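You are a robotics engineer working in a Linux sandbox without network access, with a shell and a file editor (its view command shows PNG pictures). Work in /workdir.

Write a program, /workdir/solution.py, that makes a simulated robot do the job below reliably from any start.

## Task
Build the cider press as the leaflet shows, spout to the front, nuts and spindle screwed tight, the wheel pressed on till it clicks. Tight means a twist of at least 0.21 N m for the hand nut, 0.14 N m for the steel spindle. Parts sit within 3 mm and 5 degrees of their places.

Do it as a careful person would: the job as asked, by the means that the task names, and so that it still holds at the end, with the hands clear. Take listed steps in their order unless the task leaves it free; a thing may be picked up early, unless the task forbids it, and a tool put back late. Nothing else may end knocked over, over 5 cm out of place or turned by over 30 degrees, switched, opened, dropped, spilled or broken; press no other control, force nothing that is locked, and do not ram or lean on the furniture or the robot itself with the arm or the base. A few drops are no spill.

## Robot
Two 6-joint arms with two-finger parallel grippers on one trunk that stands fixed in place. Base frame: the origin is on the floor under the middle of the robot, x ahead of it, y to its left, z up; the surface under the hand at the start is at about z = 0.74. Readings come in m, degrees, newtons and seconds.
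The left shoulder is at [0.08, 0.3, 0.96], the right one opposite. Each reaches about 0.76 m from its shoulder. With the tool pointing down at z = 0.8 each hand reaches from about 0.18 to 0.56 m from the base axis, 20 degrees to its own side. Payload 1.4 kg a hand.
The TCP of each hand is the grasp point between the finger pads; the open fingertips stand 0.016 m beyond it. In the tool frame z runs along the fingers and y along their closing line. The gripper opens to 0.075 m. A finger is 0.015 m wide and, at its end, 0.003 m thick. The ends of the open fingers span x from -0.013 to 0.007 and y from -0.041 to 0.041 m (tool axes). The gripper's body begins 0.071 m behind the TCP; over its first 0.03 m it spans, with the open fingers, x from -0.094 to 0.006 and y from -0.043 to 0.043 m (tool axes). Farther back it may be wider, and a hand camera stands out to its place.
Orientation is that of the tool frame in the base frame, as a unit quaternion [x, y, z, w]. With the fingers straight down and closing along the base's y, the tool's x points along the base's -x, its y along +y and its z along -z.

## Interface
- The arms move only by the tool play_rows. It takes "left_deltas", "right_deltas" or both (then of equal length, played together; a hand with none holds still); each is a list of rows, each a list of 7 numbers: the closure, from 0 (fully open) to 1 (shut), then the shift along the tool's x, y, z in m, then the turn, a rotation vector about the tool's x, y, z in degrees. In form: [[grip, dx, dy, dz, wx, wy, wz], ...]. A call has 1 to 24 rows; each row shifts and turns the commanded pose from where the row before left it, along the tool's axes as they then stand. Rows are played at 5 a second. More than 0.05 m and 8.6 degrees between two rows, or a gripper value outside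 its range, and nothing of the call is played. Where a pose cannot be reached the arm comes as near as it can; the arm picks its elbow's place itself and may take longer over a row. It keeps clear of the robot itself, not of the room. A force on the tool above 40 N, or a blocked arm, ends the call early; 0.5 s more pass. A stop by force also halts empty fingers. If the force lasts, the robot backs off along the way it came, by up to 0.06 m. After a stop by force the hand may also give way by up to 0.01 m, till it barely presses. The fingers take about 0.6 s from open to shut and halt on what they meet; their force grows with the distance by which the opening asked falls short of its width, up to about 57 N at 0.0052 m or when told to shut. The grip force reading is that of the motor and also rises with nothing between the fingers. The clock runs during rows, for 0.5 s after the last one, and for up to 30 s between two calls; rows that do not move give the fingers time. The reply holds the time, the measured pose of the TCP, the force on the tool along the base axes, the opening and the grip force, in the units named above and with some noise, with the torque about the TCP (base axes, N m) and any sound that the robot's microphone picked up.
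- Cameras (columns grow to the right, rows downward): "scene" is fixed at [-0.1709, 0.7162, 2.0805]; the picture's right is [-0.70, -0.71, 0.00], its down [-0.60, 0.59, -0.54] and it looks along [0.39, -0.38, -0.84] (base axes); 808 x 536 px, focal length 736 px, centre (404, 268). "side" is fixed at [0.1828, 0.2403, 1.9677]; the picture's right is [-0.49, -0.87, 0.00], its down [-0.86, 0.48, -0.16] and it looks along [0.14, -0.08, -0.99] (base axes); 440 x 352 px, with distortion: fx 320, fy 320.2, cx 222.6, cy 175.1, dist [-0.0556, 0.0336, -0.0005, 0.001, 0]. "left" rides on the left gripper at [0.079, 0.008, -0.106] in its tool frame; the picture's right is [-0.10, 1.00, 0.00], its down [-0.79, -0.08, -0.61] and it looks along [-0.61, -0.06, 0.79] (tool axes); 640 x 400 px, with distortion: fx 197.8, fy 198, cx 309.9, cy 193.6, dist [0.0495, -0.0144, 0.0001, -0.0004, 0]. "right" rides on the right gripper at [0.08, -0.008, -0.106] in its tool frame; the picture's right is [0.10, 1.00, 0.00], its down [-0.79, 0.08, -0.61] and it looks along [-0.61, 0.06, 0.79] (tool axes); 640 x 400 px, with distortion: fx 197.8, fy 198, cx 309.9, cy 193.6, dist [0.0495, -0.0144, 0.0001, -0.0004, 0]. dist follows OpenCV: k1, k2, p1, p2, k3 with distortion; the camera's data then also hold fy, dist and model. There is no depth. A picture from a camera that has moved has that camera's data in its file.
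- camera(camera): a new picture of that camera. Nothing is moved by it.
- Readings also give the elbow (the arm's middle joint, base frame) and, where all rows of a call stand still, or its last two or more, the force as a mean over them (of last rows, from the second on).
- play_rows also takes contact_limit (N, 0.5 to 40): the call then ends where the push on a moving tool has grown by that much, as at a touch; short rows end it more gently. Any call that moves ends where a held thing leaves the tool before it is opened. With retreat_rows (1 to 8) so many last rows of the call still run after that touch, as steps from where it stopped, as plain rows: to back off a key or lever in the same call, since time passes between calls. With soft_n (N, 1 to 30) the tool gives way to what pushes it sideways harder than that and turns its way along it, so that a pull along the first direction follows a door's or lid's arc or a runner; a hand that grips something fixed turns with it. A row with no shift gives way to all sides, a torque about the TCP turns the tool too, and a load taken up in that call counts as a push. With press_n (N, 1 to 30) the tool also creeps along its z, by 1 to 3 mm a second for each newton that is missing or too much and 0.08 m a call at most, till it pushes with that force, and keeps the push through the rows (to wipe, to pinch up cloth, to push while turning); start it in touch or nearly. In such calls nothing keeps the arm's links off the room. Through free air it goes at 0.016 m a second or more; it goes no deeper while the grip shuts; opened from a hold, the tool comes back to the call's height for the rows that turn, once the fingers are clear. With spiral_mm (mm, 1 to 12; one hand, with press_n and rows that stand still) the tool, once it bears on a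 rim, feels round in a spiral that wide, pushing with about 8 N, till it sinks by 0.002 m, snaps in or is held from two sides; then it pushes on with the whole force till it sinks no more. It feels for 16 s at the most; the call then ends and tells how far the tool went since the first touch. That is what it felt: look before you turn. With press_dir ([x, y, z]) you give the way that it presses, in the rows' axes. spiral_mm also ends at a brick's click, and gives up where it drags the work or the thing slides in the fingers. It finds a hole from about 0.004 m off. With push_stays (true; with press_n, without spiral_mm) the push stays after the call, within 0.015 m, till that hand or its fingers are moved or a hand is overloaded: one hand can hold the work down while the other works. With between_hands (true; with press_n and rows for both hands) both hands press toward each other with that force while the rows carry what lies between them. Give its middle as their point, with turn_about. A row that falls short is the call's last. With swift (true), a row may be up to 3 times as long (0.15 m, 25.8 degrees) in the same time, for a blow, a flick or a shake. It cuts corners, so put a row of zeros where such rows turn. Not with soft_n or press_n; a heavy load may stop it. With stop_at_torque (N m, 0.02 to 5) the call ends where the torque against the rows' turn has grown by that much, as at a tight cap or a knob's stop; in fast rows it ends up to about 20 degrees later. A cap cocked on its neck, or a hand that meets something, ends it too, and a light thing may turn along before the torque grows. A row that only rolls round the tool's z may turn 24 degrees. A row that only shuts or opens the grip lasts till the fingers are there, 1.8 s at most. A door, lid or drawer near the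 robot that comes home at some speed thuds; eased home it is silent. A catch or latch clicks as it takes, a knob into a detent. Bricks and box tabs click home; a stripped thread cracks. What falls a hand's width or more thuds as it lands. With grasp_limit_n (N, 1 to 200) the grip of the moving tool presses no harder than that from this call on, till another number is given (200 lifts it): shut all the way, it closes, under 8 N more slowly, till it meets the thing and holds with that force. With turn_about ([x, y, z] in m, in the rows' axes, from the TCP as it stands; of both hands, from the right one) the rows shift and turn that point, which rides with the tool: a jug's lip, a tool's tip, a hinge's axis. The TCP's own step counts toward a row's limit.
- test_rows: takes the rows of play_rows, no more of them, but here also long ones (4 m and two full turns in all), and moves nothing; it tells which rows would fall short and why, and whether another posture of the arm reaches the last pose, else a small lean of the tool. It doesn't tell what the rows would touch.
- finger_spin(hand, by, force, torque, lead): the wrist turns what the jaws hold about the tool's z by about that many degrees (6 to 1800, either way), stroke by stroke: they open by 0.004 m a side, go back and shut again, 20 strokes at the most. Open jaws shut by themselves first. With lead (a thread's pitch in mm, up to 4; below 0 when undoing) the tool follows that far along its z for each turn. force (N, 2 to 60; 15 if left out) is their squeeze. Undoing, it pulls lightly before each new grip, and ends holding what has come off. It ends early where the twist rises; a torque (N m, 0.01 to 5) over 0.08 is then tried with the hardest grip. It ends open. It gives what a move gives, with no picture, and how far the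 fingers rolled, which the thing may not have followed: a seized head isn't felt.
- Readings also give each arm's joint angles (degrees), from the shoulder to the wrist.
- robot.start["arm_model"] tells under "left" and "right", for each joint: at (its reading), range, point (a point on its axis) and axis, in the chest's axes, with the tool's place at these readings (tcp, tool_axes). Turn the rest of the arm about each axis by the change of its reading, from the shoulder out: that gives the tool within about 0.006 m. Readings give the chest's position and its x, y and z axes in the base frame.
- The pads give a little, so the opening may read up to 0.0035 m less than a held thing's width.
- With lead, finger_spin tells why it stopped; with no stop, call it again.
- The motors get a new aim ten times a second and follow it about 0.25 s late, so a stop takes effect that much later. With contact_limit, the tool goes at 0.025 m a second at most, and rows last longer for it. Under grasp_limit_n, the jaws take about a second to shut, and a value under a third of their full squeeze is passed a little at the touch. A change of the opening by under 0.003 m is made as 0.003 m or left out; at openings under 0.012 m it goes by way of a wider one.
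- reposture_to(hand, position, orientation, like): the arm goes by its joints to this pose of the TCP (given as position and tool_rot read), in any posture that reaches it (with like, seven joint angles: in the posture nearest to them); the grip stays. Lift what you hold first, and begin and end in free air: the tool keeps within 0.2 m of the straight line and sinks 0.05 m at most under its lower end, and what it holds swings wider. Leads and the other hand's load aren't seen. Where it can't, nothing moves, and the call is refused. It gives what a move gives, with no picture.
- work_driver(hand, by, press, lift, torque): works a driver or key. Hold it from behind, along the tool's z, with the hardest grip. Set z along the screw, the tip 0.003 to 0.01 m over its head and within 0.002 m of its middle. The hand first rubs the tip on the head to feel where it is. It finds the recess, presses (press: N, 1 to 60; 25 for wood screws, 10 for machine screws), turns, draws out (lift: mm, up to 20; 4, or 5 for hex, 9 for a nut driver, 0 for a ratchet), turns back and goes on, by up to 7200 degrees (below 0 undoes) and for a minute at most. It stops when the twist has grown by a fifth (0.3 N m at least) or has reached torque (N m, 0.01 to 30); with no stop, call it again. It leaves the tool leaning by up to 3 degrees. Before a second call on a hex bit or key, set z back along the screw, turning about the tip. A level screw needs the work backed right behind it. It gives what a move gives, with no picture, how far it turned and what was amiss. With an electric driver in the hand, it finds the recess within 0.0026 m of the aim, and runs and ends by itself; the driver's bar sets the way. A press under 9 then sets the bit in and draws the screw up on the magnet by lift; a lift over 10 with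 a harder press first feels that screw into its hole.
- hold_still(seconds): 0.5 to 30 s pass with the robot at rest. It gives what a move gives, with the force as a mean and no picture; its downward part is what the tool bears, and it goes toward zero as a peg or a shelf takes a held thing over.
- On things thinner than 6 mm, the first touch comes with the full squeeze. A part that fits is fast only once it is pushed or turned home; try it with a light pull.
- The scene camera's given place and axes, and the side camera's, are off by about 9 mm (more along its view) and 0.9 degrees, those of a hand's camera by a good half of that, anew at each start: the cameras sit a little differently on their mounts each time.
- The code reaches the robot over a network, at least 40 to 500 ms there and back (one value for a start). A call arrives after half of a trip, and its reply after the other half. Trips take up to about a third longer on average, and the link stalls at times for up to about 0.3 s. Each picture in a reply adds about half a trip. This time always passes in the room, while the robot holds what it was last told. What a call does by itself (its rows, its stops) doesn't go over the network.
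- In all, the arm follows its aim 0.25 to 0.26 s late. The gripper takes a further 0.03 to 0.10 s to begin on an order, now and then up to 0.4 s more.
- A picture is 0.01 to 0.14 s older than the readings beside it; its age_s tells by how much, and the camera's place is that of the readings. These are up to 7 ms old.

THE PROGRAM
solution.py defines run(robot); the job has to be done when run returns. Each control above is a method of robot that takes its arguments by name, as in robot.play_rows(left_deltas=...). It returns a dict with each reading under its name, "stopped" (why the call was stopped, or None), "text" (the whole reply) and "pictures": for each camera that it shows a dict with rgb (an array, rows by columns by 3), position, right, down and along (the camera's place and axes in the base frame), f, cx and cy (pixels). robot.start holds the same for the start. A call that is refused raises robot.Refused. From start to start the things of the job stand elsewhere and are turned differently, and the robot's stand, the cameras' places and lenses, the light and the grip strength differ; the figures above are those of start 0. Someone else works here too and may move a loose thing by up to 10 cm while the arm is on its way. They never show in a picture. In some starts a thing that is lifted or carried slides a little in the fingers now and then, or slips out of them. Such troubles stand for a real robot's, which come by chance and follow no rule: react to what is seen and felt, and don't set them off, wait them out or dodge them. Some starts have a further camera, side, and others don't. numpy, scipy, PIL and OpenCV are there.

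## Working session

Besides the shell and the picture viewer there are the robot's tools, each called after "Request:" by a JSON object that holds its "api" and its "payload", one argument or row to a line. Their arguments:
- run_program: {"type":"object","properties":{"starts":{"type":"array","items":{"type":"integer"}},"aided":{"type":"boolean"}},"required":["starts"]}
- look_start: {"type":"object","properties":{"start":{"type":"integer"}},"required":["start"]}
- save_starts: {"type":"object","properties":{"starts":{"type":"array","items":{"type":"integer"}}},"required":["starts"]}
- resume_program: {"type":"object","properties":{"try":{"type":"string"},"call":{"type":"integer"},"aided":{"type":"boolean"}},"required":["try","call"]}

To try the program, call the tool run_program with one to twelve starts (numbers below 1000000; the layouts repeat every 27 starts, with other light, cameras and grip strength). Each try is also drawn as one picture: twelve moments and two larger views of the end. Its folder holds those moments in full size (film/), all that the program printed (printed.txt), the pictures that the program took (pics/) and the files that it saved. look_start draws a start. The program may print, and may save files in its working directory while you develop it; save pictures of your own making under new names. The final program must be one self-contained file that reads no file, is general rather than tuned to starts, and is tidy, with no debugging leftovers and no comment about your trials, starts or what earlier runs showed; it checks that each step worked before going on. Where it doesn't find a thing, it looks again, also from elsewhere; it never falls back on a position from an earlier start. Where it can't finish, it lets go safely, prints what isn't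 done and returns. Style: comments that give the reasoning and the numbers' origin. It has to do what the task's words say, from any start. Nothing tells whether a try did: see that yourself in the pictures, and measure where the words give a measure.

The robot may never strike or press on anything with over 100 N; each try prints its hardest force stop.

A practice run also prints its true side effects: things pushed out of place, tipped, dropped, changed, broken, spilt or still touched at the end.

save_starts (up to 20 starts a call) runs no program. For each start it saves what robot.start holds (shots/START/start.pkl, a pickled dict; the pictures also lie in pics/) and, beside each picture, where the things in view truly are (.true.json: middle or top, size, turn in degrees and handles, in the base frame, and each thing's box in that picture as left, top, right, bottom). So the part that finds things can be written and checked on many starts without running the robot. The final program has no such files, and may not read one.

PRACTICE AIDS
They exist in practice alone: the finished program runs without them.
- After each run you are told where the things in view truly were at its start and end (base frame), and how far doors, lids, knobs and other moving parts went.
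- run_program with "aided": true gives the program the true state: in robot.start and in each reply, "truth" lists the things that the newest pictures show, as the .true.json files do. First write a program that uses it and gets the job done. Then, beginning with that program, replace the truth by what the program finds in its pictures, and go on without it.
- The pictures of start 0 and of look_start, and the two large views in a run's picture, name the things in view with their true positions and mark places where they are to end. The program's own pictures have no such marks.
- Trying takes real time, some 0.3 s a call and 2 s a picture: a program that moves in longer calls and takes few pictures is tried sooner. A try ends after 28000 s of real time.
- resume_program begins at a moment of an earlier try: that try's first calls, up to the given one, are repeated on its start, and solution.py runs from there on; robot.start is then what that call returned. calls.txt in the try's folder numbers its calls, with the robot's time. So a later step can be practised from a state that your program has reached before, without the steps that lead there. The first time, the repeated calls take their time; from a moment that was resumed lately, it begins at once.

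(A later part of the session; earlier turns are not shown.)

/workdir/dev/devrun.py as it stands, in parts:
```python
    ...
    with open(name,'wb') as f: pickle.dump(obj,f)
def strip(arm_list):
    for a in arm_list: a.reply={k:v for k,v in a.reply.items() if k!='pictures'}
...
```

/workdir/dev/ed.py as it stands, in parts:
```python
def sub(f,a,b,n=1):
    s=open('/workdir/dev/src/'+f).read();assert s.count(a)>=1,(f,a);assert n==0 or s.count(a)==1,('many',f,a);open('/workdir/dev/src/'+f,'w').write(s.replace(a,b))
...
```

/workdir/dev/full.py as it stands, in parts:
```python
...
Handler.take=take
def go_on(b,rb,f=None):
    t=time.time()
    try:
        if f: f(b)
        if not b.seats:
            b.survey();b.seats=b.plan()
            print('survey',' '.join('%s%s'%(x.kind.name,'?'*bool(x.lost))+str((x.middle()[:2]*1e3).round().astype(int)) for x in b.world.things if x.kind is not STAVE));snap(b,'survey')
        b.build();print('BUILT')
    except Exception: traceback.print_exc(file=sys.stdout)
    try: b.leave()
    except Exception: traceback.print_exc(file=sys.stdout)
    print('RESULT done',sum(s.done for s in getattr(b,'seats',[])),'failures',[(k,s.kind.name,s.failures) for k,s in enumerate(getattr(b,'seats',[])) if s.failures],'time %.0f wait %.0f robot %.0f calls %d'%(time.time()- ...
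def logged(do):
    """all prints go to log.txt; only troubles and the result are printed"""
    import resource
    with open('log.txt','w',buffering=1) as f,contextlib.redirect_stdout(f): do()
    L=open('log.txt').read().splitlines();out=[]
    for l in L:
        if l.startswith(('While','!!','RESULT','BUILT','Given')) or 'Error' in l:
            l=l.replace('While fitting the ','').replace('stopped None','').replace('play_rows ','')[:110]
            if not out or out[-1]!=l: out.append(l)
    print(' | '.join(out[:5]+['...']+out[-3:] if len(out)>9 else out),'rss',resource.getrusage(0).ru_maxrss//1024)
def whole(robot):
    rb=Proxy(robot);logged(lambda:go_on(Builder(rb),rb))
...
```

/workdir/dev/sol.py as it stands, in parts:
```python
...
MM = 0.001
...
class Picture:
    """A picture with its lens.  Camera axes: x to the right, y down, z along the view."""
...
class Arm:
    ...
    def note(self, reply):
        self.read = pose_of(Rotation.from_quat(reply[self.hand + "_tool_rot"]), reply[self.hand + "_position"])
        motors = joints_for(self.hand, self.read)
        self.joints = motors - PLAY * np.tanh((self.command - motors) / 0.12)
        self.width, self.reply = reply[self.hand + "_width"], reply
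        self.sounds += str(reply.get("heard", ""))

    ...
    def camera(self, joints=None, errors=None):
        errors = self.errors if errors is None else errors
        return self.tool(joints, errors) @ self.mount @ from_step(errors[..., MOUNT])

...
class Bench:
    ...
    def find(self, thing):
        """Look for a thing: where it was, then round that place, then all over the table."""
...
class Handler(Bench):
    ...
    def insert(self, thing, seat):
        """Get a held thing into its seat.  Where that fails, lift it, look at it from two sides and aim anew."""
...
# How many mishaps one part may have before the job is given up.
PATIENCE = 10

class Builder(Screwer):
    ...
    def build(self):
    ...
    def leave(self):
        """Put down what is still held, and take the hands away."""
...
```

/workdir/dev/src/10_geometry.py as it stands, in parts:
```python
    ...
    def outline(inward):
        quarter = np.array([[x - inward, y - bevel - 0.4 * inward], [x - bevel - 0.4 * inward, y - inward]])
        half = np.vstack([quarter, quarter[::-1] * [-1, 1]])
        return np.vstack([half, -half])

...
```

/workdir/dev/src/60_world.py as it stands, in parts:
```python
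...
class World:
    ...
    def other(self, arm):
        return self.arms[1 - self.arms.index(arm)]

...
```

```bash
cd /workdir/dev; cat src/80_survey.py src/60_world.py
```

```text
# --------------------------------------------------------------------------------------
# Getting about, and getting to know the table.
# --------------------------------------------------------------------------------------

# High up and out to its own side, an arm is in nobody's way or view.
PARKED = {hand: np.array([52 * side, -8, 85, 55, 0, 0]) for hand, side in SIDE.items()}


def missing(thing):
    thing.lost = True
    return Trouble(f"the {thing.kind.name} is not where it was")


class Bench:
    def __init__(self, robot):
        self.arms = [Arm(robot, hand) for hand in SIDE]
        self.world = World(self.arms)
        self.rng = np.random.default_rng(0)
        # All that is taken for granted of the base: it stands somewhere within reach, about square to the robot.
        self.base = self.world.add(BASE, shift(0.57, 0.05, TABLE_Z), (0.08, 0.14, 0.0001, 0.01, 0.01, 8))

    def look(self, arm):
        return self.world.look(arm)

    def obstacles(self, arm, without=()):
        return self.world.scene([arm.held, *without]) + self.world.other(arm).outline()

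    def can_go(self, arm, joints, opening=None):
        """Go to a posture by a free way if there is one.  The wrist trails by up to 0.02 m at full pace."""
        arm.pin()
        opening = arm.opening if opening is None else opening
        width = max(opening, arm.width) if arm.held is None else arm.width
        for spare, pace in ((0.03, 1.0), (0.015, 0.6), (0.008, 0.45), (0.004, 0.3)):
            stops = route(arm, joints, self.obstacles(arm), width, spare, self.rng)
            if stops is not None:
                arm.follow(stops, pace if arm.held is None else min(pace, 0.7), opening=opening)
                return True
        return False

    def go(self, arm, joints, opening=None):
        if not self.can_go(arm, joints, opening):
            raise Trouble(f"no free way was found for the {arm.hand} arm")

    def is_parked(self, arm):
        return travel(arm.joints, PARKED[arm.hand]) < 0.5

    def park(self, arm):
        if not self.is_parked(arm):
            self.go(arm, PARKED[arm.hand])

    def view(self, arm, target, distance, unlike=(), across=None):
        """A picture of a place, or None if this arm cannot see it."""
        for farther in (1, 1.2, 1.45):
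            joints = viewpoint(arm, np.asarray(target), distance * farther, self.obstacles(arm), self.rng, unlike, across)
            if joints is not None and self.can_go(arm, joints, WIDEST if arm.held is None else None):
                return Shot(arm, self.world.other(arm))
        return None

    def get_clear(self, arm):
        """After a mishap: open an empty hand and draw it back, then go straight up till there is room."""
        arm.halt()
        tool = arm.tool()
        if arm.held is None and arm.opening == 0:
            arm.set_fingers(arm.width + 0.012)
        if arm.held is None and np.isfinite(strain(arm.joints_to(tool @ shift(z=-STANDOFF)))):
            arm.follow(arm.line(tool := tool @ shift(z=-STANDOFF)), 0.3)
        heights = np.arange(0.03, 0.14, 0.01)
        joints = arm.joints_to(moved(tool, heights[:, None] * UP))
        room = clearance(arm, joints, arm.width, self.obstacles(arm), 0.01, arm.cargo())
        room = np.where(np.isfinite(strain(joints)), np.minimum(room, 1), -np.inf)
        if np.isfinite(room.max()):
            arm.follow(arm.line(arm.tool(joints[room.argmax()])), 0.2, free=False)

    def views_of(self, target, distance, seen):
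        """Pictures of a place from ever new sides, by the nearer arm if it can.  `seen` gathers them."""
        for arm in sorted(self.arms, key=lambda arm: size(target - shoulder(arm.hand)[:3, 3]) + (arm.held is not None)):
            for _ in range(3):
                if size(target - shoulder(arm.hand)[:3, 3]) > 0.85 + distance / 2:
                    break
                self.park(self.world.other(arm))
                shot = self.view(arm, target, distance, [shot.joints for shot in seen if shot.arm is arm])
                if shot is None:
                    break
                self.world.absorb(shot)
                seen.append(shot)
                yield shot

    def confirm(self, thing, seen):
        """Whether close pictures show a thing where it is thought to be: one of them plainly, or two fairly."""
        margin = -0.1
        for _ in itertools.islice(self.views_of(thing.middle(), 0.18 + 0.6 * thing.kind.shape.radius, seen), 3):
            margin += min(thing.points / 30, 1) * (thing.match - thing.least - 0.15)
            if not -0.3 < margin < 0.05:
                break
        return margin >= 0.05

    def find(self, thing):
        """Look for a thing: where it was, then round that place, then all over the table."""
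        if thing.carrier() is not thing:
            self.find(thing.carrier())
        kind, before, on, last, shots = thing.kind, thing.pose, thing.on, thing.middle(), []
        group = [thing, *self.world.riders(thing)]
        if kind is RACK and len(group) > 1:
            kind = rack_with([scaled(inverse(before) @ each.pose, 1 / MM) for each in group[1:]], 1)
        self.world.loosen(thing, NUDGED)
        found = not thing.fallen and self.confirm(thing, shots)
        for middle, half in ((last, (0.14, 0.14)), (last, (0.2, 0.2)), self.whole_table()):
            if found:
                break
            self.world.put(thing, before, ASKEW, on=on)
            if middle is last:
                list(itertools.islice(self.views_of(last * [1, 1, 0] + TABLE_Z * UP, 0.2 + half[0], shots), 2))
            else:
                shots += [shot for arm in self.arms for shot in self.look_over(arm)]
            known = self.world.scene(group)
            chart = Chart(shots, known, middle, half)
            # From above some things look alike either way up, and one that has not fallen hardly lies another way.
            guesses = chart.likely(kind, kind.rests, known, self.rng)[:2]
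            for fall in kind.falls:
                share, pose = chart.likely(kind, [fall], known, self.rng)[0]
                guesses.append((share - (0.02 if thing.fallen else 0.15), pose))
            for share, pose in sorted(guesses, key=lambda guess: -guess[0])[:2]:
                if not found and share > thing.least:
                    self.world.put(thing, pose, spread_of(pose))
                    found = self.confirm(thing, shots)
                    thing.seated &= not found
                self.report("find %s %.2f %s tilt %.0f %s" % (kind.name, share, thing.middle().round(3), lean_of(pose), found), thing, None, self.arms[0])
        for each in group:
            each.misses = 0
        if not found:
            self.world.put(thing, before, ASKEW, on=on)
            raise Trouble(f"the {kind.name} was not found")
        thing.lost = thing.fallen = False

    def calibrate(self, arm):
        """Learn an arm's errors from the fixed base, seen in postures as unlike as can be."""
        # The base is still bare, so a picture counts only if it shows nearly all the edges that it should.
        shots, good, usual, self.base.least = [], 0, self.base.least, 0.72
        for _ in range(14):
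            target = self.base.pose[:3, 3] + self.rng.normal(0, 0.03 if good else 0.06, 3) * [1, 1, 0]
            shot = self.view(arm, target, 0.43 if good < 2 else 0.38, [shot.joints for shot in shots])
            if shot is not None:
                shots.append(shot)
                if good >= 3 or self.world.steer(shot, self.base):
                    self.world.absorb(shot)
                    good += self.base.confirmed()
            if good == 5:
                self.base.least = usual
                return shots
        raise Trouble(f"the {arm.hand} camera did not find the base")

    def whole_table(self):
        """Middle and half sizes of the stretch of table round the base that an arm could reach."""
        return self.base.pose[:3, 3] - (0.03, 0, 0), (0.26, 0.64)

    def look_over(self, arm):
        """Pictures of the arm's own half of the table, each so far ahead of the base and to the side of it."""
        shots = []
        self.park(self.world.other(arm))
        for ahead, aside in ((-0.17, 0.05), (-0.13, 0.27), (0.1, 0.25), (0.05, 0.47), (-0.13, 0.47)):
            shot = self.view(arm, self.base.pose[:3, 3] + [ahead, aside * SIDE[arm.hand], 0], 0.37)
            if shot is not None:
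                self.world.absorb(shot)
                shots.append(shot)
        return shots

    def add(self, kind, pose):
        if kind is FULL_RACK:
            rack = self.world.add(RACK, pose, SEEN_FROM_AFAR)
            for slot in RACK_SLOTS:
                self.world.add(STAVE, pose @ scaled(slot, MM), SEATED, on=rack)
        else:
            self.world.add(kind, pose, spread_of(pose))

    def table_outline(self):
        """What is surely table: all that lies between the things.  The spindle may have rolled over the edge."""
        corners = [apply(thing.pose, thing.kind.shape.corners) for thing in self.world.things if thing.kind is not SPINDLE]
        return ConvexHull(np.vstack(corners)[:, :2]).equations

    def survey(self):
        shots = []
        for arm in self.arms:
            # Back and up is free: the arm came from there, and the rods stand farther out.
            arm.pin(moved(arm.read, (-0.04, 0, 0.11)))
        for arm in self.arms:
            self.park(self.world.other(arm))
            shots += self.calibrate(arm) + self.look_over(arm)
        self.world.anchor(self.base)
        # Steel is grey like the table and known only by edges, so it is sought when the rest can be left out.
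        for kinds in ((FULL_RACK, BEAM, HOOP, RING, RAM, WHEEL, CUP, NUT, NUT), (PAN,), (SPINDLE,)):
            chart = Chart(shots, self.world.scene(), *self.whole_table())
            for kind in kinds:
                share, pose = chart.likely(kind, kind.rests, self.world.scene(), self.rng)[0]
                self.add(kind, pose)
                # True finds have shares of about 0.7 to 0.95, false ones up to 0.6.
                self.world.things[-1].lost = share < 0.7 and kind not in (FULL_RACK, CUP)
                self.report("%s %.2f" % (kind.name, share), None, None, self.arms[0])
            for shot in shots:
                self.world.absorb(shot)
        for thing in self.world.things:
            thing.misses = 0
        for arm in self.arms:
            arm.floor = TABLE_Z
        self.table = self.table_outline()
# --------------------------------------------------------------------------------------
# What is believed about arms and things: one Kalman filter, fed with the edges in pictures.
# --------------------------------------------------------------------------------------

# How far a thing's pose may be off, as a step along and about upright axes through its middle.
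SEEN_FROM_AFAR = (0.005, 0.005, 0.0001, 0.05, 0.05, 5)
ROLLING = (0.005, 0.005, 0.003, 8, 8, 8)
NUDGED = (0.002, 0.002, 0, 0, 0, 1.5)
SET_DOWN = (0.002, 0.002, 0.0001, 0.05, 0.05, 3)
CREEP = (0.0004, 0.0004, 0, 0, 0, 0.2)
ASKEW = (0.002, 0.002, 0.003, 2, 2, 2)
SEATED = (0.0006, 0.0006, 0.0004, 0.5, 0.5, 0.8)
# The same in the tool's axes, once gripped and from one look to the next.  The pads keep a part square to
# the closing line, but it can slide and swing between them.
GRIPPED = np.array([0.001, 0.0003, 0.001, 0.6, 2.5, 0.6])
SLIDE = np.array([0.001, 0.0001, 0.001, 0.15, 2.5, 0.15])
# The same in its own axes for a stave that leans in a slot, and for the pan, whose turn only its spout tells.
LEANING = np.array([0.0003, 0.0003, 0, 3, 1, 0.5])
SPUN = np.array([0, 0, 0, 0, 0, 4])
# What a single picture gets wrong about any shape, however many edge points it has.
FIT_ERROR = np.diag(np.array([0.00015, 0.00015, 0.00015, 0.08, 0.08, 0.08]) ** 2)


def spread_of(pose):
    """How far off a thing may be that was found at this pose.  One that does not lie flat may lean in any way."""
    return SEEN_FROM_AFAR if abs(pose[2, 2]) > 0.99 else ROLLING


class Thing:
    """A thing with its pose, which is given in the tool's axes while an arm holds it."""

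    def __init__(self, kind, slot):
        self.kind, self.slot, self.pose, self.holder, self.on = kind, slot, None, None, None
        self.seated, self.lost, self.fallen = False, False, False
        # How many points of its outline the last picture should show, and the share that it did show.
        self.points, self.match = 0, 0.0
        # In how many pictures running it should have been plain to see, and was not.
        self.misses = 0
        # The share that bears its pose out.  Steel on the grey table shows the fewest edges.
        self.least = 0.35 if kind.shape.stuff[0] == STEEL else 0.45

    def place(self):
        return self.pose if self.holder is None else self.holder.tool() @ self.pose

    def middle(self):
        return apply(self.place(), self.kind.shape.middle)

    def confirmed(self):
        return self.points > 0 and self.match > self.least

    def carrier(self):
        """What is moved when this thing is: a stave in the rack goes with the rack."""
        return self.on if self.on is not None and self.on.kind is RACK else self


class Shot:
    """A hand camera's picture with the robot as it stood."""

    def __init__(self, arm, other):
        reply = arm.robot.camera(camera=arm.hand)
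        arm.note(reply)
        other.note(reply)
        self.arm, self.joints, self.width = arm, arm.joints, round(arm.width / MM)
        self.picture, self.other = Picture(reply["pictures"][arm.hand]), other.outline()

    def aim(self):
        """Bring the picture's pose up to date with the calibration.  Returns the robot as a scene."""
        self.picture.pose = self.arm.camera(self.joints)
        return [(hand_shape(self.width), self.arm.tool(self.joints))] + self.other


class World:
    def __init__(self, arms):
        self.arms, self.things, self.rng = arms, [], np.random.default_rng(0)
        self.slots = dict(zip(arms, np.arange(2 * len(ERROR_SPREAD)).reshape(2, -1)))
        self.cov = np.diag(np.tile(ERROR_SPREAD, 2) ** 2)
        self.last_joints = {arm: arm.joints for arm in arms}

    def other(self, arm):
        return self.arms[1 - self.arms.index(arm)]

    def all_of(self, kind):
        return [thing for thing in self.things if thing.kind is kind]

    def scene(self, without=()):
        return [(thing.kind.shape, thing.place()) for thing in self.things if thing not in without]

    def add(self, kind, pose, spread, on=None):
        self.things.append(Thing(kind, np.arange(6) + len(self.cov)))
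        self.cov = np.pad(self.cov, (0, 6))
        self.put(self.things[-1], pose, spread, on=on)
        return self.things[-1]

    def riders(self, thing):
        """All that sits on a thing, and what sits on that."""
        return [rider for each in self.things if each.on is thing for rider in (each, *self.riders(each))]

    def put(self, thing, pose, spread, holder=None, on=None):
        """Start afresh with a thing's pose: lying, held by an arm, or sitting on another thing."""
        carried = {each: inverse(thing.pose) @ each.pose for each in self.things if each.on is thing}
        if thing.holder is not None:
            thing.holder.held = None
        if holder is not None:
            holder.held = thing
        thing.pose, thing.holder, thing.on = pose, holder, on
        carry, source = (np.zeros((6, 6)), thing) if on is None else (carry_step(inverse(pose) @ on.pose), on)
        self.cov[thing.slot] = carry @ self.cov[source.slot]
        self.cov[:, thing.slot] = self.cov[:, source.slot] @ carry.T
        for each in carried:
            each.on = None
        self.loosen(thing, spread)
        for each, relative in carried.items() if thing.kind is RACK else ():
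            self.put(each, pose @ relative, SEATED, on=thing)

    def loosen(self, thing, spread):
        """Allow for a thing having moved: a held one about the TCP, a lying one about its middle, with its riders."""
        about, all_moved = np.eye(4) if thing.holder is not None else shift(*thing.middle()), [thing, *self.riders(thing)]
        carry = np.vstack([carry_step(inverse(each.pose) @ about) * spread for each in all_moved])
        slots = np.concatenate([each.slot for each in all_moved])
        self.cov[np.ix_(slots, slots)] += carry @ carry.T

    def loosen_about_foot(self, thing, spread):
        """The same by a step in the thing's own axes."""
        self.cov[thing.slot, thing.slot] += spread ** 2

    def tie(self, thing, on, off, spread):
        """Take in that a thing sits on another, within `spread` of a place from which it seems to be `off`."""
        tie = np.zeros((6, len(self.cov)))
        tie[:, thing.slot], tie[:, on.slot] = np.eye(6), -carry_step(inverse(thing.pose) @ on.pose)
        gain = self.cov @ tie.T @ np.linalg.inv(tie @ self.cov @ tie.T + np.diag(spread) ** 2)
        self._change(-gain @ off)
        self.cov -= gain @ tie @ self.cov

    def anchor(self, thing):
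        """From now on measure all places from this fixed thing, since a common error of all does no harm."""
        tie = self.cov[:, thing.slot]
        self.cov -= tie @ np.linalg.solve(tie[thing.slot] + np.diag(np.repeat([1e-9, 1e-4], 3)), tie.T)

    def _forget(self, arm, errors, kept):
        slot = self.slots[arm][errors]
        arm.errors[errors] *= kept
        self.cov[slot] *= np.reshape(kept, (-1, 1))
        self.cov[:, slot] *= kept
        self.cov[slot, slot] += (1 - kept ** 2) * ERROR_SPREAD[errors] ** 2

    def _wander(self, arm, joints):
        """The unexplained rest of an arm's error is forgotten over about 15 degrees of travel, its play sooner."""
        turns = np.abs(joints - self.last_joints[arm])
        kept = np.exp(-(size(turns) + 0.3) / 15)
        self._forget(arm, WANDER, kept)
        self._forget(arm, LOOSE, 0.9 * kept * np.exp(-turns / 1.5))
        self.last_joints[arm] = joints

    def _drift(self, arm, place, joints):
        """How each error of an arm moves its tool or camera, as steps in the base frame."""
        nudges = np.vstack([0 * ERROR_SPREAD, np.diag(ERROR_SPREAD * 0.01)])
        poses = place(np.tile(joints, (len(nudges), 1)), arm.errors + nudges)
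        drift = np.zeros((6, len(self.cov)))
        drift[:, self.slots[arm]] = to_step(poses[1:] @ inverse(poses[0])).T / (ERROR_SPREAD * 0.01)
        return drift

    def _ties(self, shot):
        """For each thing, and last for the fingers: how the filter's numbers move it against the camera."""
        camera = self._drift(shot.arm, shot.arm.camera, shot.joints)
        tools = {arm: self._drift(arm, arm.tool, shot.joints if arm is shot.arm else arm.joints) for arm in self.arms}
        ties = []
        for thing in self.things:
            ties.append(carry_step(inverse(thing.place())) @ (tools.get(thing.holder, 0) - camera))
            ties[-1][:, thing.slot] += np.eye(6)
        return ties + [carry_step(inverse(shot.arm.tool(shot.joints))) @ (tools[shot.arm] - camera)]

    def _change(self, change):
        for arm in self.arms:
            arm.errors = arm.errors + change[self.slots[arm]]
        for thing in self.things:
            thing.pose = thing.pose @ from_step(change[thing.slot])

    def steer(self, shot, base):
        """Match the base's plate by its colour while an arm is still too far off for edges.

        Poses are drawn from what the filter allows, then again and again from round the best of them.
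        Returns whether wood was found within the plate's outline and none beside it.
        """
        picture, robot = shot.picture, shot.aim()
        picture.balance(robot)
        wood = (2 * picture.likeness(WOOD) - 1) * picture.uncovered(robot)
        view, points, signs = inverse(picture.pose) @ base.pose, [], []
        for inward in (-25, -12, -4, 4, 12, 40):
            corners = oblong(inward - PLATE[0], PLATE[0] - inward, inward - PLATE[1], PLATE[1] - inward) * MM
            for one, other in zip(corners, np.roll(corners, 1, 0)):
                # A side that faces the camera ends at the table, the others at the plate's top.
                height = PLATE_TOP * MM * ((inverse(view)[:2, 3] - one) @ (one + other) < 0)
                points += [(*point, height) for point in np.linspace(one, other, 8, endpoint=False)]
                signs += [np.sign(inward)] * 8
        tie = self._ties(shot)[self.things.index(base)]
        allowed = tie @ self.cov @ tie.T
        best = self.rng.multivariate_normal(np.zeros(6), allowed, 100)
        for _ in range(12):
            steps = self.rng.multivariate_normal(best.mean(0), 1.7 * np.cov(best.T), 1000)
            pixels = picture.pixels(apply(view @ from_step(steps), points))
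            shown = picture.sample(pixels, wood) * picture.inside(pixels) * signs
            score = shown.mean(1) - 0.004 * (steps @ np.linalg.inv(allowed) * steps).sum(1)
            best = steps[np.argsort(-score)[:80]]
        if score.max() < 0.55:
            return False
        rough = 2 * np.cov(best.T) + np.diag(np.array([0.001, 0.001, 0.001, 0.3, 0.3, 0.3]) ** 2)
        self._change(self.cov @ tie.T @ np.linalg.solve(allowed + rough, best.mean(0)))
        return True

    def _match(self, shot, index, tie, wider=1):
        allowed = wider ** 2 * (1.5 * tie @ self.cov @ tie.T + 4 * FIT_ERROR)
        return Match(shot.picture, self.scene() + shot.aim(), index, allowed, self.rng)

    def _match_again(self, shot, index, tie, match):
        """Search wider where a poor match may have a plain cause, and keep what is found only if it is clearly better.

        The base cannot move, so the arm has; a held part may have slid in the fingers; a stave may lean in its slot.
        """
        thing, before, loose = self.things[index], self.cov, self.slots[shot.arm][WANDER.start:]
        for wider in (3, 8) if thing.holder is not None else (3,) * (thing.kind in (BASE, STAVE)):
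            self.cov = before.copy()
            if thing.holder is not None:
                self.loosen(thing, wider * SLIDE)
            elif thing.kind is STAVE:
                self.loosen_about_foot(thing, LEANING)
            again = self._match(shot, index, tie, wider if thing.kind is BASE else 1)
            if again.points > 20 and again.share > max(match.share + 0.15, thing.least + 0.25):
                self.cov[loose, loose] += 4 * ERROR_SPREAD[WANDER.start:] ** 2 * (thing.kind is BASE)
                return again
        self.cov = before
        return match

    def _fit_error(self, shot, thing):
        """What a picture gets wrong about a thing.

        Only its size tells the distance of a thing that rides with the camera.  Blur makes that a few tenths of a
        millimetre wrong, and alike in every picture, so it counts as ten times that.
        """
        sight = np.r_[thing.kind.shape.middle - apply(inverse(thing.place()), shot.picture.pose[:3, 3]), 0, 0, 0]
        return FIT_ERROR + np.outer(sight, sight) * (0.003 / thing.kind.shape.radius) ** 2 * (thing.holder is shot.arm)

    def _correct(self, tie, match, error):
        gain = match.gain(self.cov, tie, error)
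        self._change(gain @ match.pull)
        self.cov -= gain @ match.firm @ tie @ self.cov
        self.cov = (self.cov + self.cov.T) / 2

    def absorb(self, shot):
        """Correct arms and things by a picture, the plainest first.  What it does not bear out is left as it is."""
        arm, other = shot.arm, self.other(shot.arm)
        self._wander(arm, shot.joints)
        self._wander(other, other.joints)
        shot.picture.balance(self.scene() + shot.aim())
        ties = self._ties(shot)
        fingers = self._match(shot, len(self.things), ties[-1])
        if fingers.share > 0.6:
            self._correct(ties[-1], fingers, 9 * FIT_ERROR)
        sizes = [thing.kind.shape.radius / size(thing.middle() - shot.picture.pose[:3, 3]) for thing in self.things]
        for index in sorted(range(len(sizes)), key=lambda k: -sizes[k] * self.things[k].least ** 6):
            thing = self.things[index]
            if sizes[index] < 0.05:
                thing.points = 0
                continue
            match = self._match(shot, index, ties[index])
            if match.points > (30 if thing.holder is None else 20) and match.share < 0.8:
                match = self._match_again(shot, index, ties[index], match)
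            thing.points, thing.match = match.points, match.share
            if thing.confirmed():
                self._correct(ties[index], match, self._fit_error(shot, thing))
                thing.misses = 0
            elif match.points > 50 and match.share < 0.3:
                thing.misses += 1
        shot.aim()

    def look(self, arm):
        shot = Shot(arm, self.other(arm))
        self.absorb(shot)
        return shot
```

```bash
cd /workdir/dev; grep -n "class Shot" -A12 src_old10/60_world.py; cat ../tmp/t15a.txt; ls ../runs | tail -20; cat build.py ed.py
```

```text
51:class Shot:
52-    """A hand camera's picture with the robot as it stood."""
53-
54-    def __init__(self, arm, other):
55-        self.arm, self.joints, self.width = arm, arm.joints, round(arm.width / MM)
56-        self.picture = Picture(arm.robot.camera(camera=arm.hand)["pictures"][arm.hand])
57-        self.other = other.outline()
58-
59-    def aim(self):
60-        """Bring the picture's pose up to date with the calibration.  Returns the robot as a scene."""
61-        self.picture.pose = self.arm.camera(self.joints)
62-        return [(hand_shape(self.width), self.arm.tool(self.joints))] + self.other
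63-

 8 [0.65 0.05]   dpan:3.1 L19 tilt39 3s;   dring:6.8 L0 tilt51 7:0:1:3:2:6:4:5 13s;   dstave:inf by_hand:11.0 R4 L3 tilt63 13s;036_start118
036_start119
036_start121
036_start122
036_start123
036_start124
036_start133
037_start164
037_start166
037_start167
037_start170
037_start172
037_start173
037_start175
037_start176
037_start177
037_start178
037_start184
037_start187
038_start0
import glob,sys
def text(): return ''.join(open(f).read().rstrip('\n')+'\n\n' for f in sorted(glob.glob('/workdir/dev/src/*.py'))).rstrip('\n')+'\n'
open('/workdir/dev/sol.py','w').write(text())
def sub(f,a,b,n=1):
    s=open('/workdir/dev/src/'+f).read();assert s.count(a)>=1,(f,a);assert n==0 or s.count(a)==1,('many',f,a);open('/workdir/dev/src/'+f,'w').write(s.replace(a,b))
def between(f,a,z,b):
    """replace from a up to (not including) z"""
    s=open('/workdir/dev/src/'+f).read();i=s.index(a);j=len(s) if z is None else s.index(z,i+1);open('/workdir/dev/src/'+f,'w').write(s[:i]+b+s[j:])
```

```bash
cd /workdir; cat > solution.py <<'E'
def run(robot):
    r=robot.camera(camera='left')
    print(sorted(r.keys())); print(r['text'])
    r=robot.hold_still(seconds=0.5)
    print(sorted(r.keys()))
E

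```

```text
(no output)
```

Request:
{"api": "run_program", "payload": {
  "starts": [1],
  "aided": true
}}

```text
start 1: the program ran to its end; ended at 1 s after 2 calls; force stops 0; side effects: none; picture: runs/039_start1/film.png
truly, at the start (base frame, m): juice pan middle [0.39, 0.472, 0.752], turned -180.0 degrees; slotted ring middle [0.616, 0.4, 0.75], turned 115.0 degrees; oak stave middle [0.301, -0.063, 0.798], turned -94.0 degrees; oak stave middle [0.297, -0.116, 0.798], turned -94.0 degrees; oak stave middle [0.294, -0.17, 0.798], turned -94.0 degrees; oak stave middle [0.291, -0.224, 0.798], turned -94.0 degrees; oak stave middle [0.351, -0.066, 0.798], turned -94.0 degrees; oak stave middle [0.347, -0.12, 0.798], turned -94.0 degrees; oak stave middle [0.344, -0.174, 0.798], turned -94.0 degrees; oak stave middle [0.34, -0.227, 0.798], turned -94.0 degrees; top hoop middle [0.612, -0.133, 0.749], turned 143.0 degrees; wooden ram middle [0.596, -0.371, 0.798], turned -101.0 degrees; cross beam middle [0.288, 0.165, 0.751], turned -88.0 degrees; hand nut middle [0.289, 0.611, 0.749], turned -76.0 degrees; hand nut middle [0.344, 0.316, 0.749], turned -100.0 degrees; steel spindle middle [0.426, -0.43, 0.751], turned -23.0 degrees
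truly, at the end (base frame, m): juice pan middle [0.39, 0.472, 0.752], turned -180.0 degrees; slotted ring middle [0.616, 0.4, 0.75], turned 115.0 degrees; oak stave middle [0.301, -0.063, 0.798], turned -94.0 degrees; oak stave middle [0.297, -0.116, 0.798], turned -94.0 degrees; oak stave middle [0.294, -0.17, 0.798], turned -94.0 degrees; oak stave middle [0.291, -0.224, 0.798], turned -94.0 degrees; oak stave middle [0.351, -0.066, 0.798], turned -94.0 degrees; oak stave middle [0.347, -0.12, 0.798], turned -94.0 degrees; oak stave middle [0.344, -0.174, 0.798], turned -94.0 degrees; oak stave middle [0.34, -0.227, 0.798], turned -94.0 degrees; top hoop middle [0.612, -0.133, 0.749], turned 143.0 degrees; wooden ram middle [0.596, -0.371, 0.798], turned -101.0 degrees; cross beam middle [0.288, 0.165, 0.751], turned -88.0 degrees; hand nut middle [0.289, 0.611, 0.749], turned -76.0 degrees; hand nut middle [0.344, 0.316, 0.749], turned -100.0 degrees; steel spindle middle [0.426, -0.43, 0.751], turned -23.0 degrees
['pictures', 'stopped', 'taken', 'text', 'truth']
taken
['chest axes', 'chest position', 'left_elbow', 'left_finger_force', 'left_force', 'left_joint angles', 'left_mean force', 'left_position', 'left_tool_rot', 'left_torque', 'left_width', 'pictures', 'right_elbow', 'right_finger_force', 'right_force', 'right_joint angles', 'right_mean force', 'right_position', 'right_tool_rot', 'right_torque', 'right_width', 'stopped', 't', 'text', 'truth']
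```

```bash
cd /workdir/dev; python - <<'E'
from ed import *
sub('60_world.py','''        reply = arm.robot.camera(camera=arm.hand)
        arm.note(reply)
        other.note(reply)
        self.arm, self.joints, self.width = arm, arm.joints, round(arm.width / MM)
        self.picture, self.other = Picture(reply["pictures"][arm.hand]), other.outline()
''','''        # A move of either arm brings the readings of both.
        newest = max(arm.reply, other.reply, key=lambda reply: reply["t"])
        for each in (arm, other):
            if each.reply is not newest:
                each.note(newest)
        self.arm, self.joints, self.width = arm, arm.joints, round(arm.width / MM)
        self.picture = Picture(arm.robot.camera(camera=arm.hand)["pictures"][arm.hand])
        self.other = other.outline()
''')
E
python build.py; python - <<'E'
import re
s=open('/workdir/dev/full.py').read()
if 'PATIENCE' not in s:
    s=s.replace("def go_on(b,rb,f=None):","""LIMIT=[5000];T0=time.time();sol.PATIENCE=5
_next=Builder.next_seat
def next_seat(b):
    if time.time()-T0>LIMIT[0] and sys._getframe(1).f_code.co_name=='build': raise RuntimeError('dev time limit')
    return _next(b)
Builder.next_seat=next_seat
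def go_on(b,rb,f=None):""")
    open('/workdir/dev/full.py','w').write(s)
E
sed -i 's/^def strip(arm_list):/def strip(arm_list):/' devrun.py; cat ../tmp/t15a.txt
```

```text
 8 [0.65 0.05]   dpan:3.1 L19 tilt39 3s;   dring:6.8 L0 tilt51 7:0:1:3:2:6:4:5 13s;   dstave:inf by_hand:11.0 R4 L3 tilt63 13s;   dstave:9.0 by_hand:11.3 R5 tilt78 15s;   dstave:6.8 R5 tilt75 6s;   dstave:3.8 R0 tilt51 7s;   dstave:1.3 L0 tilt51 7s;   dstave:1.7 L0 tilt63 3s;   dstave:3.9 R5 tilt54 2s;   dstave:3.0 L1 tilt66 1s;   dhoop:inf hook:tilt:42:cost:5.2 dhoop:12.0 by_stopover:inf R0 tilt48 2s;   dram:1.8 R0 tilt69 1s;   dbeam:inf by_hand:7.9 R0 L5 tilt90 4s;   dnut:2.9 R0 tilt48 screwr90/75 2s;   dnut:1.2 L0 tilt45 screwl90/66 1s;   dspindle:6.0 R4 tilt102 screwl60/69 3s;   dwheel:5.0 L2 tilt51 wound[-22  65  54  68   5   5] 2s;
 13 [0.59 0.2 ]   dpan:1.1 L20 tilt42 1s;   dring:inf hook:tilt:44:cost:5.6 dring:0.8 L0 tilt36 7:0:1:6:4:2:3:5 18s;   dstave:3.3 L3 tilt57 9s;   dstave:5.1 L5 tilt66 8s;
```

```bash
cd /workdir/dev; cat src/70_routes.py src/30_parts.py
```

```text
# --------------------------------------------------------------------------------------
# Keeping clear: of the table, the things, the other arm and the robot's own stand.
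# --------------------------------------------------------------------------------------

STAND_FRONT = 0.13


def clearance(arm, joints, opening, scene, extra=0.0, carried=None):
    """For each posture the least free room, as a share of the room wanted there; under 0 is a collision.

    The room wanted grows from 1.5 mm at the fingertips, which the camera watches, to 9 mm at the rest of
    the arm, and is at least `extra`.  `carried` is a shape with its pose in the tool's axes.
    """
    fingers = finger_points(round(opening / MM))
    cloud = np.zeros((0, 3)) if carried is None else apply(carried[1], carried[0].cloud)
    radii = np.r_[BALLS[:, 4] * MM, fingers[:, 3], np.zeros(len(cloud))]
    wanted = np.r_[np.full(len(BALLS), 9 * MM), 1.5 * MM + 1.2 * fingers[:, 3], np.full(len(cloud), 2 * MM)]
    on_hand = np.r_[BALLS[:, 0] == 6, np.ones(len(radii) - len(BALLS), bool)]
    shares = []
    for chunk in np.array_split(np.arange(len(joints)), 1 + len(joints) // 120):
        links = arm.links(joints[chunk])
        points = np.concatenate([balls_at(links), apply(links[-1], np.vstack([fingers[:, :3], cloud]))], 1)
        room = np.maximum(wanted, np.broadcast_to(extra, len(joints))[chunk, None])
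        gaps = np.where(on_hand, np.minimum(points[..., 2] - arm.floor, points[..., 0] - STAND_FRONT), 1)
        for upper in np.flatnonzero(BALLS[:, 0] == 1):
            gaps = np.minimum(gaps, np.where(on_hand, size(points - points[:, [upper]]) - radii[upper], 1))
        flat, within = points.reshape(-1, 3), (radii + 2.5 * room).ravel()
        for shape, pose in scene:
            close = np.flatnonzero(((flat - apply(pose, shape.middle)) ** 2).sum(1) < (shape.radius + within) ** 2)
            if len(close):
                found = shape.distances(apply(inverse(pose), flat[close]), within[close])
                gaps.ravel()[close] = np.minimum(gaps.ravel()[close], found)
        shares.append(np.minimum((gaps - radii) / room, 2.5).min(1))
    return np.concatenate(shares)


def leaning(place, heading, tilt, roll=0.0):
    """A tool that leans from straight down toward a heading; with roll 0 its camera is underneath."""
    return moved(turn_z(heading) @ turn_y(180 - tilt) @ turn_z(roll), place)


def heading_to(hand, place):
    return np.degrees(np.arctan2(*(place - shoulder(hand)[:3, 3])[..., 1::-1].T))


def travel(one, other):
    """Rough measure of the way between two postures, in tens of degrees of a large joint."""
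    return size((one - other) * [1, 1, 1, 0.5, 0.5, 0.35]) / 10


def route(arm, goal, scene, opening, spare, rng):
    """Postures that lead to the goal with some room to spare, less only near the two ends.  None if there are none."""
    carried = arm.cargo()
    ends = np.array([arm.joints, goal])
    tools = arm.tool(ends)
    least = np.minimum(clearance(arm, ends, opening, scene, carried=carried) - 0.1, 0.9)

    def is_free(one, other):
        joints = np.linspace(one, other, 4 + int(7 * travel(one, other)))
        steps = to_step((inverse(tools)[:, None] @ arm.tool(joints)).reshape(-1, 4, 4))
        away = (size(steps[:, :3]) + 0.002 * size(steps[:, 3:])).reshape(2, -1)
        needed = np.minimum(least[:, None] + 15 * np.maximum(away - 0.02, 0), 0.9).min(0)
        extra = spare * np.minimum(away.min(0) / 0.06, 1)
        return all((clearance(arm, joints[k::3], opening, scene, extra[k::3], carried) > needed[k::3]).all()
                   for k in range(3))

    stops = []
    for tool in tools:
        inward = -unit((tool[:3, 3] - shoulder(arm.hand)[:3, 3]) * [1, 1, 0])
        for way in (inward, -tool[:3, 2], np.array([-1.0, 0, 0])):
            stops += [moved(tool, up * UP + back * way) for up, back in
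                      ((0.05, 0), (0.13, 0), (0.02, 0.07), (0.07, 0.06), (0.16, 0.08), (0.04, 0.16), (0.22, 0.15))
                      if back or way is inward]
        stops += [moved(tool, 0.035 * turn_z(heading)[:3, 0] + 0.008 * UP) for heading in range(0, 360, 45)]
    blend = ends[0] + rng.random((30, 1)) * (ends[1] - ends[0])
    raised = blend + rng.normal([0, -22, 8, 0, 0, 0], [8, 14, 18, 18, 12, 12], (30, 6))
    nodes = np.vstack([arm.joints_to(np.array(stops)), raised])
    nodes = nodes[np.isfinite(strain(nodes))]
    nodes = np.vstack([ends, nodes[clearance(arm, nodes, opening, scene, spare / 2, carried) > 0.9]])
    # Shortest way first; a leg is checked only when it is about to be used.
    queue, before = [(0.0, 0.0, 0, 0)], {}
    for _ in range(1500):
        if not queue:
            break
        _, cost, node, last = heapq.heappop(queue)
        if node in before or (node and not is_free(nodes[last], nodes[node])):
            continue
        before[node] = last
        if node == 1:
            path = [1]
            while before[path[-1]]:
                path.append(before[path[-1]])
            return nodes[path[::-1]]
        for k in set(range(len(nodes))) - set(before):
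            further = cost + travel(nodes[node], nodes[k]) + 0.5
            heapq.heappush(queue, (further + 2 * travel(nodes[k], goal), further, k, node))
    return None


def viewpoint(arm, target, distance, scene, rng, unlike=(), across=None):
    """A free posture from which the camera sees the target unhidden.

    If it can be, it is unlike the given postures, and looks square to the line of sight from the point `across`.
    """
    count = 500
    # The fingers hide the lower half of the picture; its free part lies round this ray in the tool's axes.
    rays = unit(np.c_[np.full(count, -0.2), rng.uniform(-0.35, 0.35, count), np.ones(count)])
    ahead = arm.mount[:3, 3] + rays * distance * rng.uniform(0.85, 1.2, (count, 1))
    tools = leaning(target, heading_to(arm.hand, target) + rng.uniform(-70, 70, count), rng.uniform(-15, 65, count),
                    rng.uniform(-95, 95, count)) @ shift(*-ahead.T)
    joints = arm.joints_to(tools)
    cost = strain(joints) + 0.1 * travel(joints, arm.joints) + 0.02 * lean_of(tools @ turn_x(180))
    for seen in unlike:
        cost = cost + 4 * np.exp(-travel(joints, seen) / 3)
    if across is not None:
        cost = cost + 8 * (unit((tools @ arm.mount)[:, :3, 3] - target) @ unit(across - target)) ** 2
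    best = np.argsort(cost)[:min(np.isfinite(cost).sum(), 120)]
    if len(best):
        for k in best[clearance(arm, joints[best], WIDEST, scene, 0.025, arm.cargo()) > 1]:
            eye = arm.camera(joints[k])[:3, 3]
            sight = target - eye
            if first_hits(shift(*eye), unit(sight)[None], scene)[0][0] > size(sight) - 0.03:
                return joints[k]
    return None
# --------------------------------------------------------------------------------------
# The parts.  Sizes are in mm, fitted to the parts' edges in close pictures.  A part's frame
# lies in the middle of its underside, with z up as it sits in the press.
# --------------------------------------------------------------------------------------


class Grip:
    """Two opposite faces to hold a part by: their middle, the closing line (its y), width and free gap.

    The fingertips reach `past` that middle.  A grip `in_passing` only serves to hand the part on.
    """

    def __init__(self, middle, axes, width, gap=7, cost=0.0, past=7.5, in_passing=False):
        self.pose, self.depth = shift(*np.array(middle) * MM) @ axes, (FINGER[0, 0] - past) * MM
        self.width, self.opening, self.cost, self.in_passing = width * MM, (width + 2 * gap) * MM, cost, in_passing


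class Kind:
    """What is known of a kind of part.

    `turns` is how many times in a full turn it looks alike.  `rests` are the poses in which it lies on
    the table at first, the usual one foremost, and `falls` those in which it may land.  `mass` is in kg, weighed in the hand.
    """

    def __init__(self, name, solids, turns, grips=(), rests=(np.eye(4),), falls=(), mass=0.0, rise=25):
        self.name, self.shape, self.turns, self.grips, self.mass = name, Shape(solids), turns, grips, mass
        self.rise = rise * MM
        self.alike = turn_z(np.arange(turns) * 360 / turns)
        self.rests, self.falls = ([moved(pose, -UP * apply(pose, self.shape.corners)[:, 2].min()) for pose in poses]
                                  for poses in (rests, falls))


ROUND = 24
PLATE, PLATE_TOP, ROD_Y, SHOULDER_Z, ROD_TOP = (112, 148), 22, 122, 165.5, 204.8
PAN_FLOOR, BOSS_TOP, SLOT_FLOOR, RING_TOP, STAVE_TOP, RAM_TOP, BEAM_TOP = 3.6, 12, 4, 20, 100, 115.6, 22
ACROSS_X, ACROSS_Y, ACROSS_Z = turn_z(90), np.eye(4), turn_x(90)


def base_solids():
    solids = board(*PLATE, PLATE_TOP, 2)
    for side in (1, -1):
        solids += rod(8, PLATE_TOP, SHOULDER_Z, STEEL, shift(0, side * ROD_Y))
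        solids += turned([(3.6, SHOULDER_Z), (3.6, ROD_TOP - 1.4), (2.4, ROD_TOP)], STEEL, shift(0, side * ROD_Y), 12)
        solids += turned([(5, PLATE_TOP), (5, 34.7), (2.9, 38.1)], BLACK, shift(-104.5, side * 19.5), 12)
        for x in (73, -73):
            solids += turned([(7, PLATE_TOP), (7, 25.7), (4.2, 31)], BLACK, shift(x, side * 73), 12)
    return solids


def ring_solids():
    inner, slot_in, slot_out, outer = 50.5, 54.8, 66, 70.4
    solids = []
    for low, high, top in ((inner, slot_in, RING_TOP), (slot_in, slot_out, SLOT_FLOOR), (slot_out, outer, RING_TOP)):
        solids += wall([(low, high, 0), (low, high, top)], BLACK)
    end = np.array([[slot_in, 20.3], [slot_out, 20.3], polygon(8, slot_out)[0]])
    between = np.vstack([end, (end[1::-1] * [1, -1]) @ turn_z(45)[:2, :2].T])
    return solids + [solid(between, SLOT_FLOOR, RING_TOP, BLACK, turn_z(45 * k))[0] for k in range(8)]


def stave_solids(at=np.eye(4)):
    levels = ((17.5, 2.5, 0), (20, 5, 2.5), (20, 5, 93.5), (20, 3.5, STAVE_TOP))
    return stack([(oblong(-x, x, -y, y), z) for x, y, z in levels], WOOD, at)


def rack_with(slots, turns):
    return Kind("rack of staves", RACK.shape.solids + [stave_solids(slot)[0] for slot in slots], turns)


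def beam_solids():
    solids = solid(oblong(-138, 138, -16, 16), 0, BEAM_TOP, RED)
    for x, radius in ((-ROD_Y, 4), (0, 5.9), (ROD_Y, 4)):
        solids += rod(radius, -0.05, BEAM_TOP + 0.05, BLACK, shift(x), 12)
    return solids


def wheel_solids():
    solids = hoop(35, 44, 9, RED, 24) + turned([(13, 0), (13, 22.6), (12.3, 23.3)], RED)
    return solids + [solid(oblong(10, 36, -3.8, 3.8), 1, 7.2, RED, turn_z(60 * k))[0] for k in range(6)]


BASE = Kind("base", base_solids(), 1)
RACK = Kind("rack", solid(oblong(-112, 112, -46, 46), 0, 29.5, WOOD), 2)
CUP = Kind("cup", rod(28.2, 0, 7, WOOD) + rod(14, 7, 49, WOOD) + rod(8, 48.5, 49.1, HIDDEN), ROUND)
BOWL = Kind("bowl", hoop(92.3, 94.8, 23, STEEL, 48) + rod(92.7, 0, PAN_FLOOR, STEEL, sides=24)
            + stack([(polygon(8, r), z) for r, z in ((49.6, PAN_FLOOR), (49.6, 8), (47.3, BOSS_TOP))], STEEL), 8)
SPOUT = Shape([solid(oblong(-127.7, -94, *across), *upward, STEEL)[0] for across, upward in
               (((-12.8, 12.8), (0, 3)), ((-12.8, -10.3), (3, 13)), ((10.3, 12.8), (3, 13)))])
PAN = Kind("pan", BOWL.shape.solids + SPOUT.solids, 1, mass=0.24,
           grips=[Grip(apply(turn_z(a), (93.6, 0, 16)), turn_z(a + 90), 2.2, 8) for a in range(-150, 151, 15)])
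RING = Kind("ring", ring_solids(), 8, [Grip((60.4, 0, 16), ACROSS_X, 20, 5)], falls=[turn_x(180)], mass=0.12)
# A stave that goes in beside others is held so high up that the fingers pass over them.
STAVE = Kind("stave", stave_solids(), 2, rests=[turn_x(90)], mass=0.025, rise=32,
             grips=[Grip((0, 0, z), ACROSS_Y, 10, cost=cost) for z, cost in ((86, 0), (93, 0.8), (55, 1))]
             + [Grip((0, 0, 88), ACROSS_X, 40, 3.5, cost=1), Grip((0, 0, 55), ACROSS_X, 40, 3.5, cost=2),
                Grip((0, 0, 99), ACROSS_X, 40, 3, cost=2.5, past=3.5)])
RACK_SLOTS = [shift(x, y, 8) for x in (-81, -27, 27, 81) for y in (-25, 25)]
FULL_RACK = rack_with(RACK_SLOTS, 2)
HOOP = Kind("hoop", wall([(50.4, 71.6, 0), (50.4, 71.6, 15.8), (52.1, 69.9, 17.5)], RED), 8,
            [Grip((61, 0, 12), ACROSS_X, 21.2)], mass=0.12)
RAM = Kind("ram", rod(48.5, 0, 14.8, WOOD, sides=32) + rod(14, 14.8, 107.5, WOOD) + rod(14.2, 107.5, RAM_TOP, STEEL), ROUND,
           [Grip((0, 0, 102), ACROSS_Y, 28, 8)], falls=[turn_y(108.8)], mass=0.12)
BEAM = Kind("beam", beam_solids(), 2, falls=[turn_x(90)], mass=0.39,
            grips=[Grip((x, 0, 12.5), ACROSS_Y, 32, cost=abs(x) / 50) for x in (0, -30, 30)]
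            + [Grip((x, 0, 11), ACROSS_Z, 22, 5, cost=abs(x) / 50) for x in (-18, 18, -45, 45)])
NUT = Kind("nut", rod(9.3, 0, 5.8, BLACK) + solid(polygon(8, 14.8), 5.8, 18.4, BLACK), 8,
           [Grip((0, 0, 13.5), ACROSS_X, 29.6, 8)], falls=[turn_y(90), turn_y(180)], mass=0.025)
SPINDLE = Kind("spindle", turned([(4.3, 0), (5.7, 1.5), (5.7, 50)], STEEL, sides=12) + solid(polygon(6, 13), 50, 64.5, STEEL)
               + rod(4.2, 64.5, 78.3, STEEL, sides=12), 6,
               [Grip((0, 0, 57), ACROSS_X, 26, 9), Grip((0, 0, 57), ACROSS_Y, 30, 6, cost=0.5)]
               + [Grip((0, 0, 40), turn_z(a), 11.4, 5, cost=1.0, past=4.5) for a in (0, 15, 30, 45)],
               turn_y(np.array([-81, -56])), mass=0.11)
WHEEL = Kind("wheel", wheel_solids(), 6, falls=[turn_y(156), turn_y(180)], mass=0.13,
             grips=[Grip((0, 0, 19), turn_z(a), 26) for a in (0, 15, 30, 45)]
             + [Grip(apply(turn_z(30), (39.5, 0, 7)), turn_z(120), 9, 4, cost=1, past=4, in_passing=True)])
```

```bash
cd /workdir; cat tmp/t15a.txt
cat > solution.py <<'E'
import sys; sys.path.insert(0,'/workdir/dev')
from full import *
def run(robot): whole(robot)
E
```

```text
 8 [0.65 0.05]   dpan:3.1 L19 tilt39 3s;   dring:6.8 L0 tilt51 7:0:1:3:2:6:4:5 13s;   dstave:inf by_hand:11.0 R4 L3 tilt63 13s;   dstave:9.0 by_hand:11.3 R5 tilt78 15s;   dstave:6.8 R5 tilt75 6s;   dstave:3.8 R0 tilt51 7s;   dstave:1.3 L0 tilt51 7s;   dstave:1.7 L0 tilt63 3s;   dstave:3.9 R5 tilt54 2s;   dstave:3.0 L1 tilt66 1s;   dhoop:inf hook:tilt:42:cost:5.2 dhoop:12.0 by_stopover:inf R0 tilt48 2s;   dram:1.8 R0 tilt69 1s;   dbeam:inf by_hand:7.9 R0 L5 tilt90 4s;   dnut:2.9 R0 tilt48 screwr90/75 2s;   dnut:1.2 L0 tilt45 screwl90/66 1s;   dspindle:6.0 R4 tilt102 screwl60/69 3s;   dwheel:5.0 L2 tilt51 wound[-22  65  54  68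   5   5] 2s;
 13 [0.59 0.2 ]   dpan:1.1 L20 tilt42 1s;   dring:inf hook:tilt:44:cost:5.6 dring:0.8 L0 tilt36 7:0:1:6:4:2:3:5 18s;   dstave:3.3 L3 tilt57 9s;   dstave:5.1 L5 tilt66 8s;   dstave:1.9 L0 tilt36 7s;   dstave:0.8 L0 tilt39 7s;   dstave:1.6 L0 tilt36 5s;   dstave:0.9 L0 tilt42 5s;   dstave:0.9 L0 tilt42 4s;   dstave:2.1 L0 tilt54 1s;   dhoop:inf by_stopover:14.3 by_hand:5.9 R0 L0 tilt54 2s;   dram:3.2 R0 tilt78 1s;   dbeam:inf by_hand:8.1 R0 L6 tilt90 4s;   dnut:1.0 L0 tilt45 screwl90/51 4s;   dnut:0.8 L0 tilt39 screwl90/48 1s;   dspindle:2.5 R1 tilt84 screwl60/48 2s;   dwheel:1.0 L3 tilt48 wound[-10  39  91  55   3   4] 3s;
 25 [0.59 0.2 ]   dpan:1.1 L20 tilt39 3s;   dring:2.0 L0 tilt48 7:0:2:1:6:4:3:5 15s;   dstave:3.3 L3 tilt57 9s;   dstave:4.3 L5 tilt51 8s;   dstave:0.7 L0 tilt36 7s;   dstave:2.1 L0 tilt36 7s;   dstave:1.0 L0 tilt45 6s;   dstave:3.6 L3 tilt63 4s;   dstave:1.1 L0 tilt45 4s;   dstave:1.3 L0 tilt48 1s;   dhoop:inf by_stopover:inf by_hand:5.6 R0 L0 tilt54 2s;   dram:3.2 R0 tilt78 1s;   dbeam:inf by_hand:8.3 R1 L6 tilt90 4s;   dnut:1.0 L0 tilt45 screwl90/51 4s;   dnut:0.8 L0 tilt39 screwl90/48 1s;   dspindle:2.1 R1 tilt84 screwl60/48 2s;   dwheel:1.0 L3 tilt48 wound[-10  39  91  55   3   4] 2s;
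rss 143
```

```bash
cd /workdir/dev; python - <<'E'
s=open('full.py').read()
s=s.replace("""    if time.time()-T0>LIMIT[0] and sys._getframe(1).f_code.co_name=='build': raise RuntimeError('dev time limit')
    return _next(b)""","""    seat=_next(b)
    if seat and sys._getframe(1).f_code.co_name=='build':
        if time.time()-T0>LIMIT[0]: raise RuntimeError('dev time limit')
        if time.time()-T0>LIMIT[1] and seat.kind in EARLY and not any(a.held for a in b.arms) and sys._getframe(1).f_locals.get('troubled'): raise RuntimeError('dev skip')
    return seat""").replace("LIMIT=[5000]","EARLY=(PAN,RING,STAVE,HOOP,RAM);LIMIT=[5200,2700]")
s=s.replace("""        b.build();print('BUILT')
""","""        try: b.build();print('BUILT')
        except Exception:
            if _next(b).kind not in EARLY: raise
            traceback.print_exc(file=sys.stdout);print('SKIP to the beam from',b.seats.index(_next(b)),[(k,s.failures) for k,s in enumerate(b.seats) if s.failures])
            b.leave();b.seats=[s for s in b.seats if s.done or s.kind not in EARLY]
            for x in b.world.things:
                if x.kind in EARLY: x.lost=False;x.misses=-999
            b.look_for_strays=lambda:[b.find(x) for x in b.world.things if x.lost and x.holder is None and x.kind not in EARLY]
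            b.build();print('LATE BUILT')
""").replace("'RESULT','BUILT','Given'","'RESULT','BUILT','Given','LATE','SKIP'")
s=s.replace("b.look_for_strays=lambda:[","Builder.look_for_strays=lambda b:[")
open('full.py','w').write(s)
E
python -c "import full"
```

```text
(no output)
```

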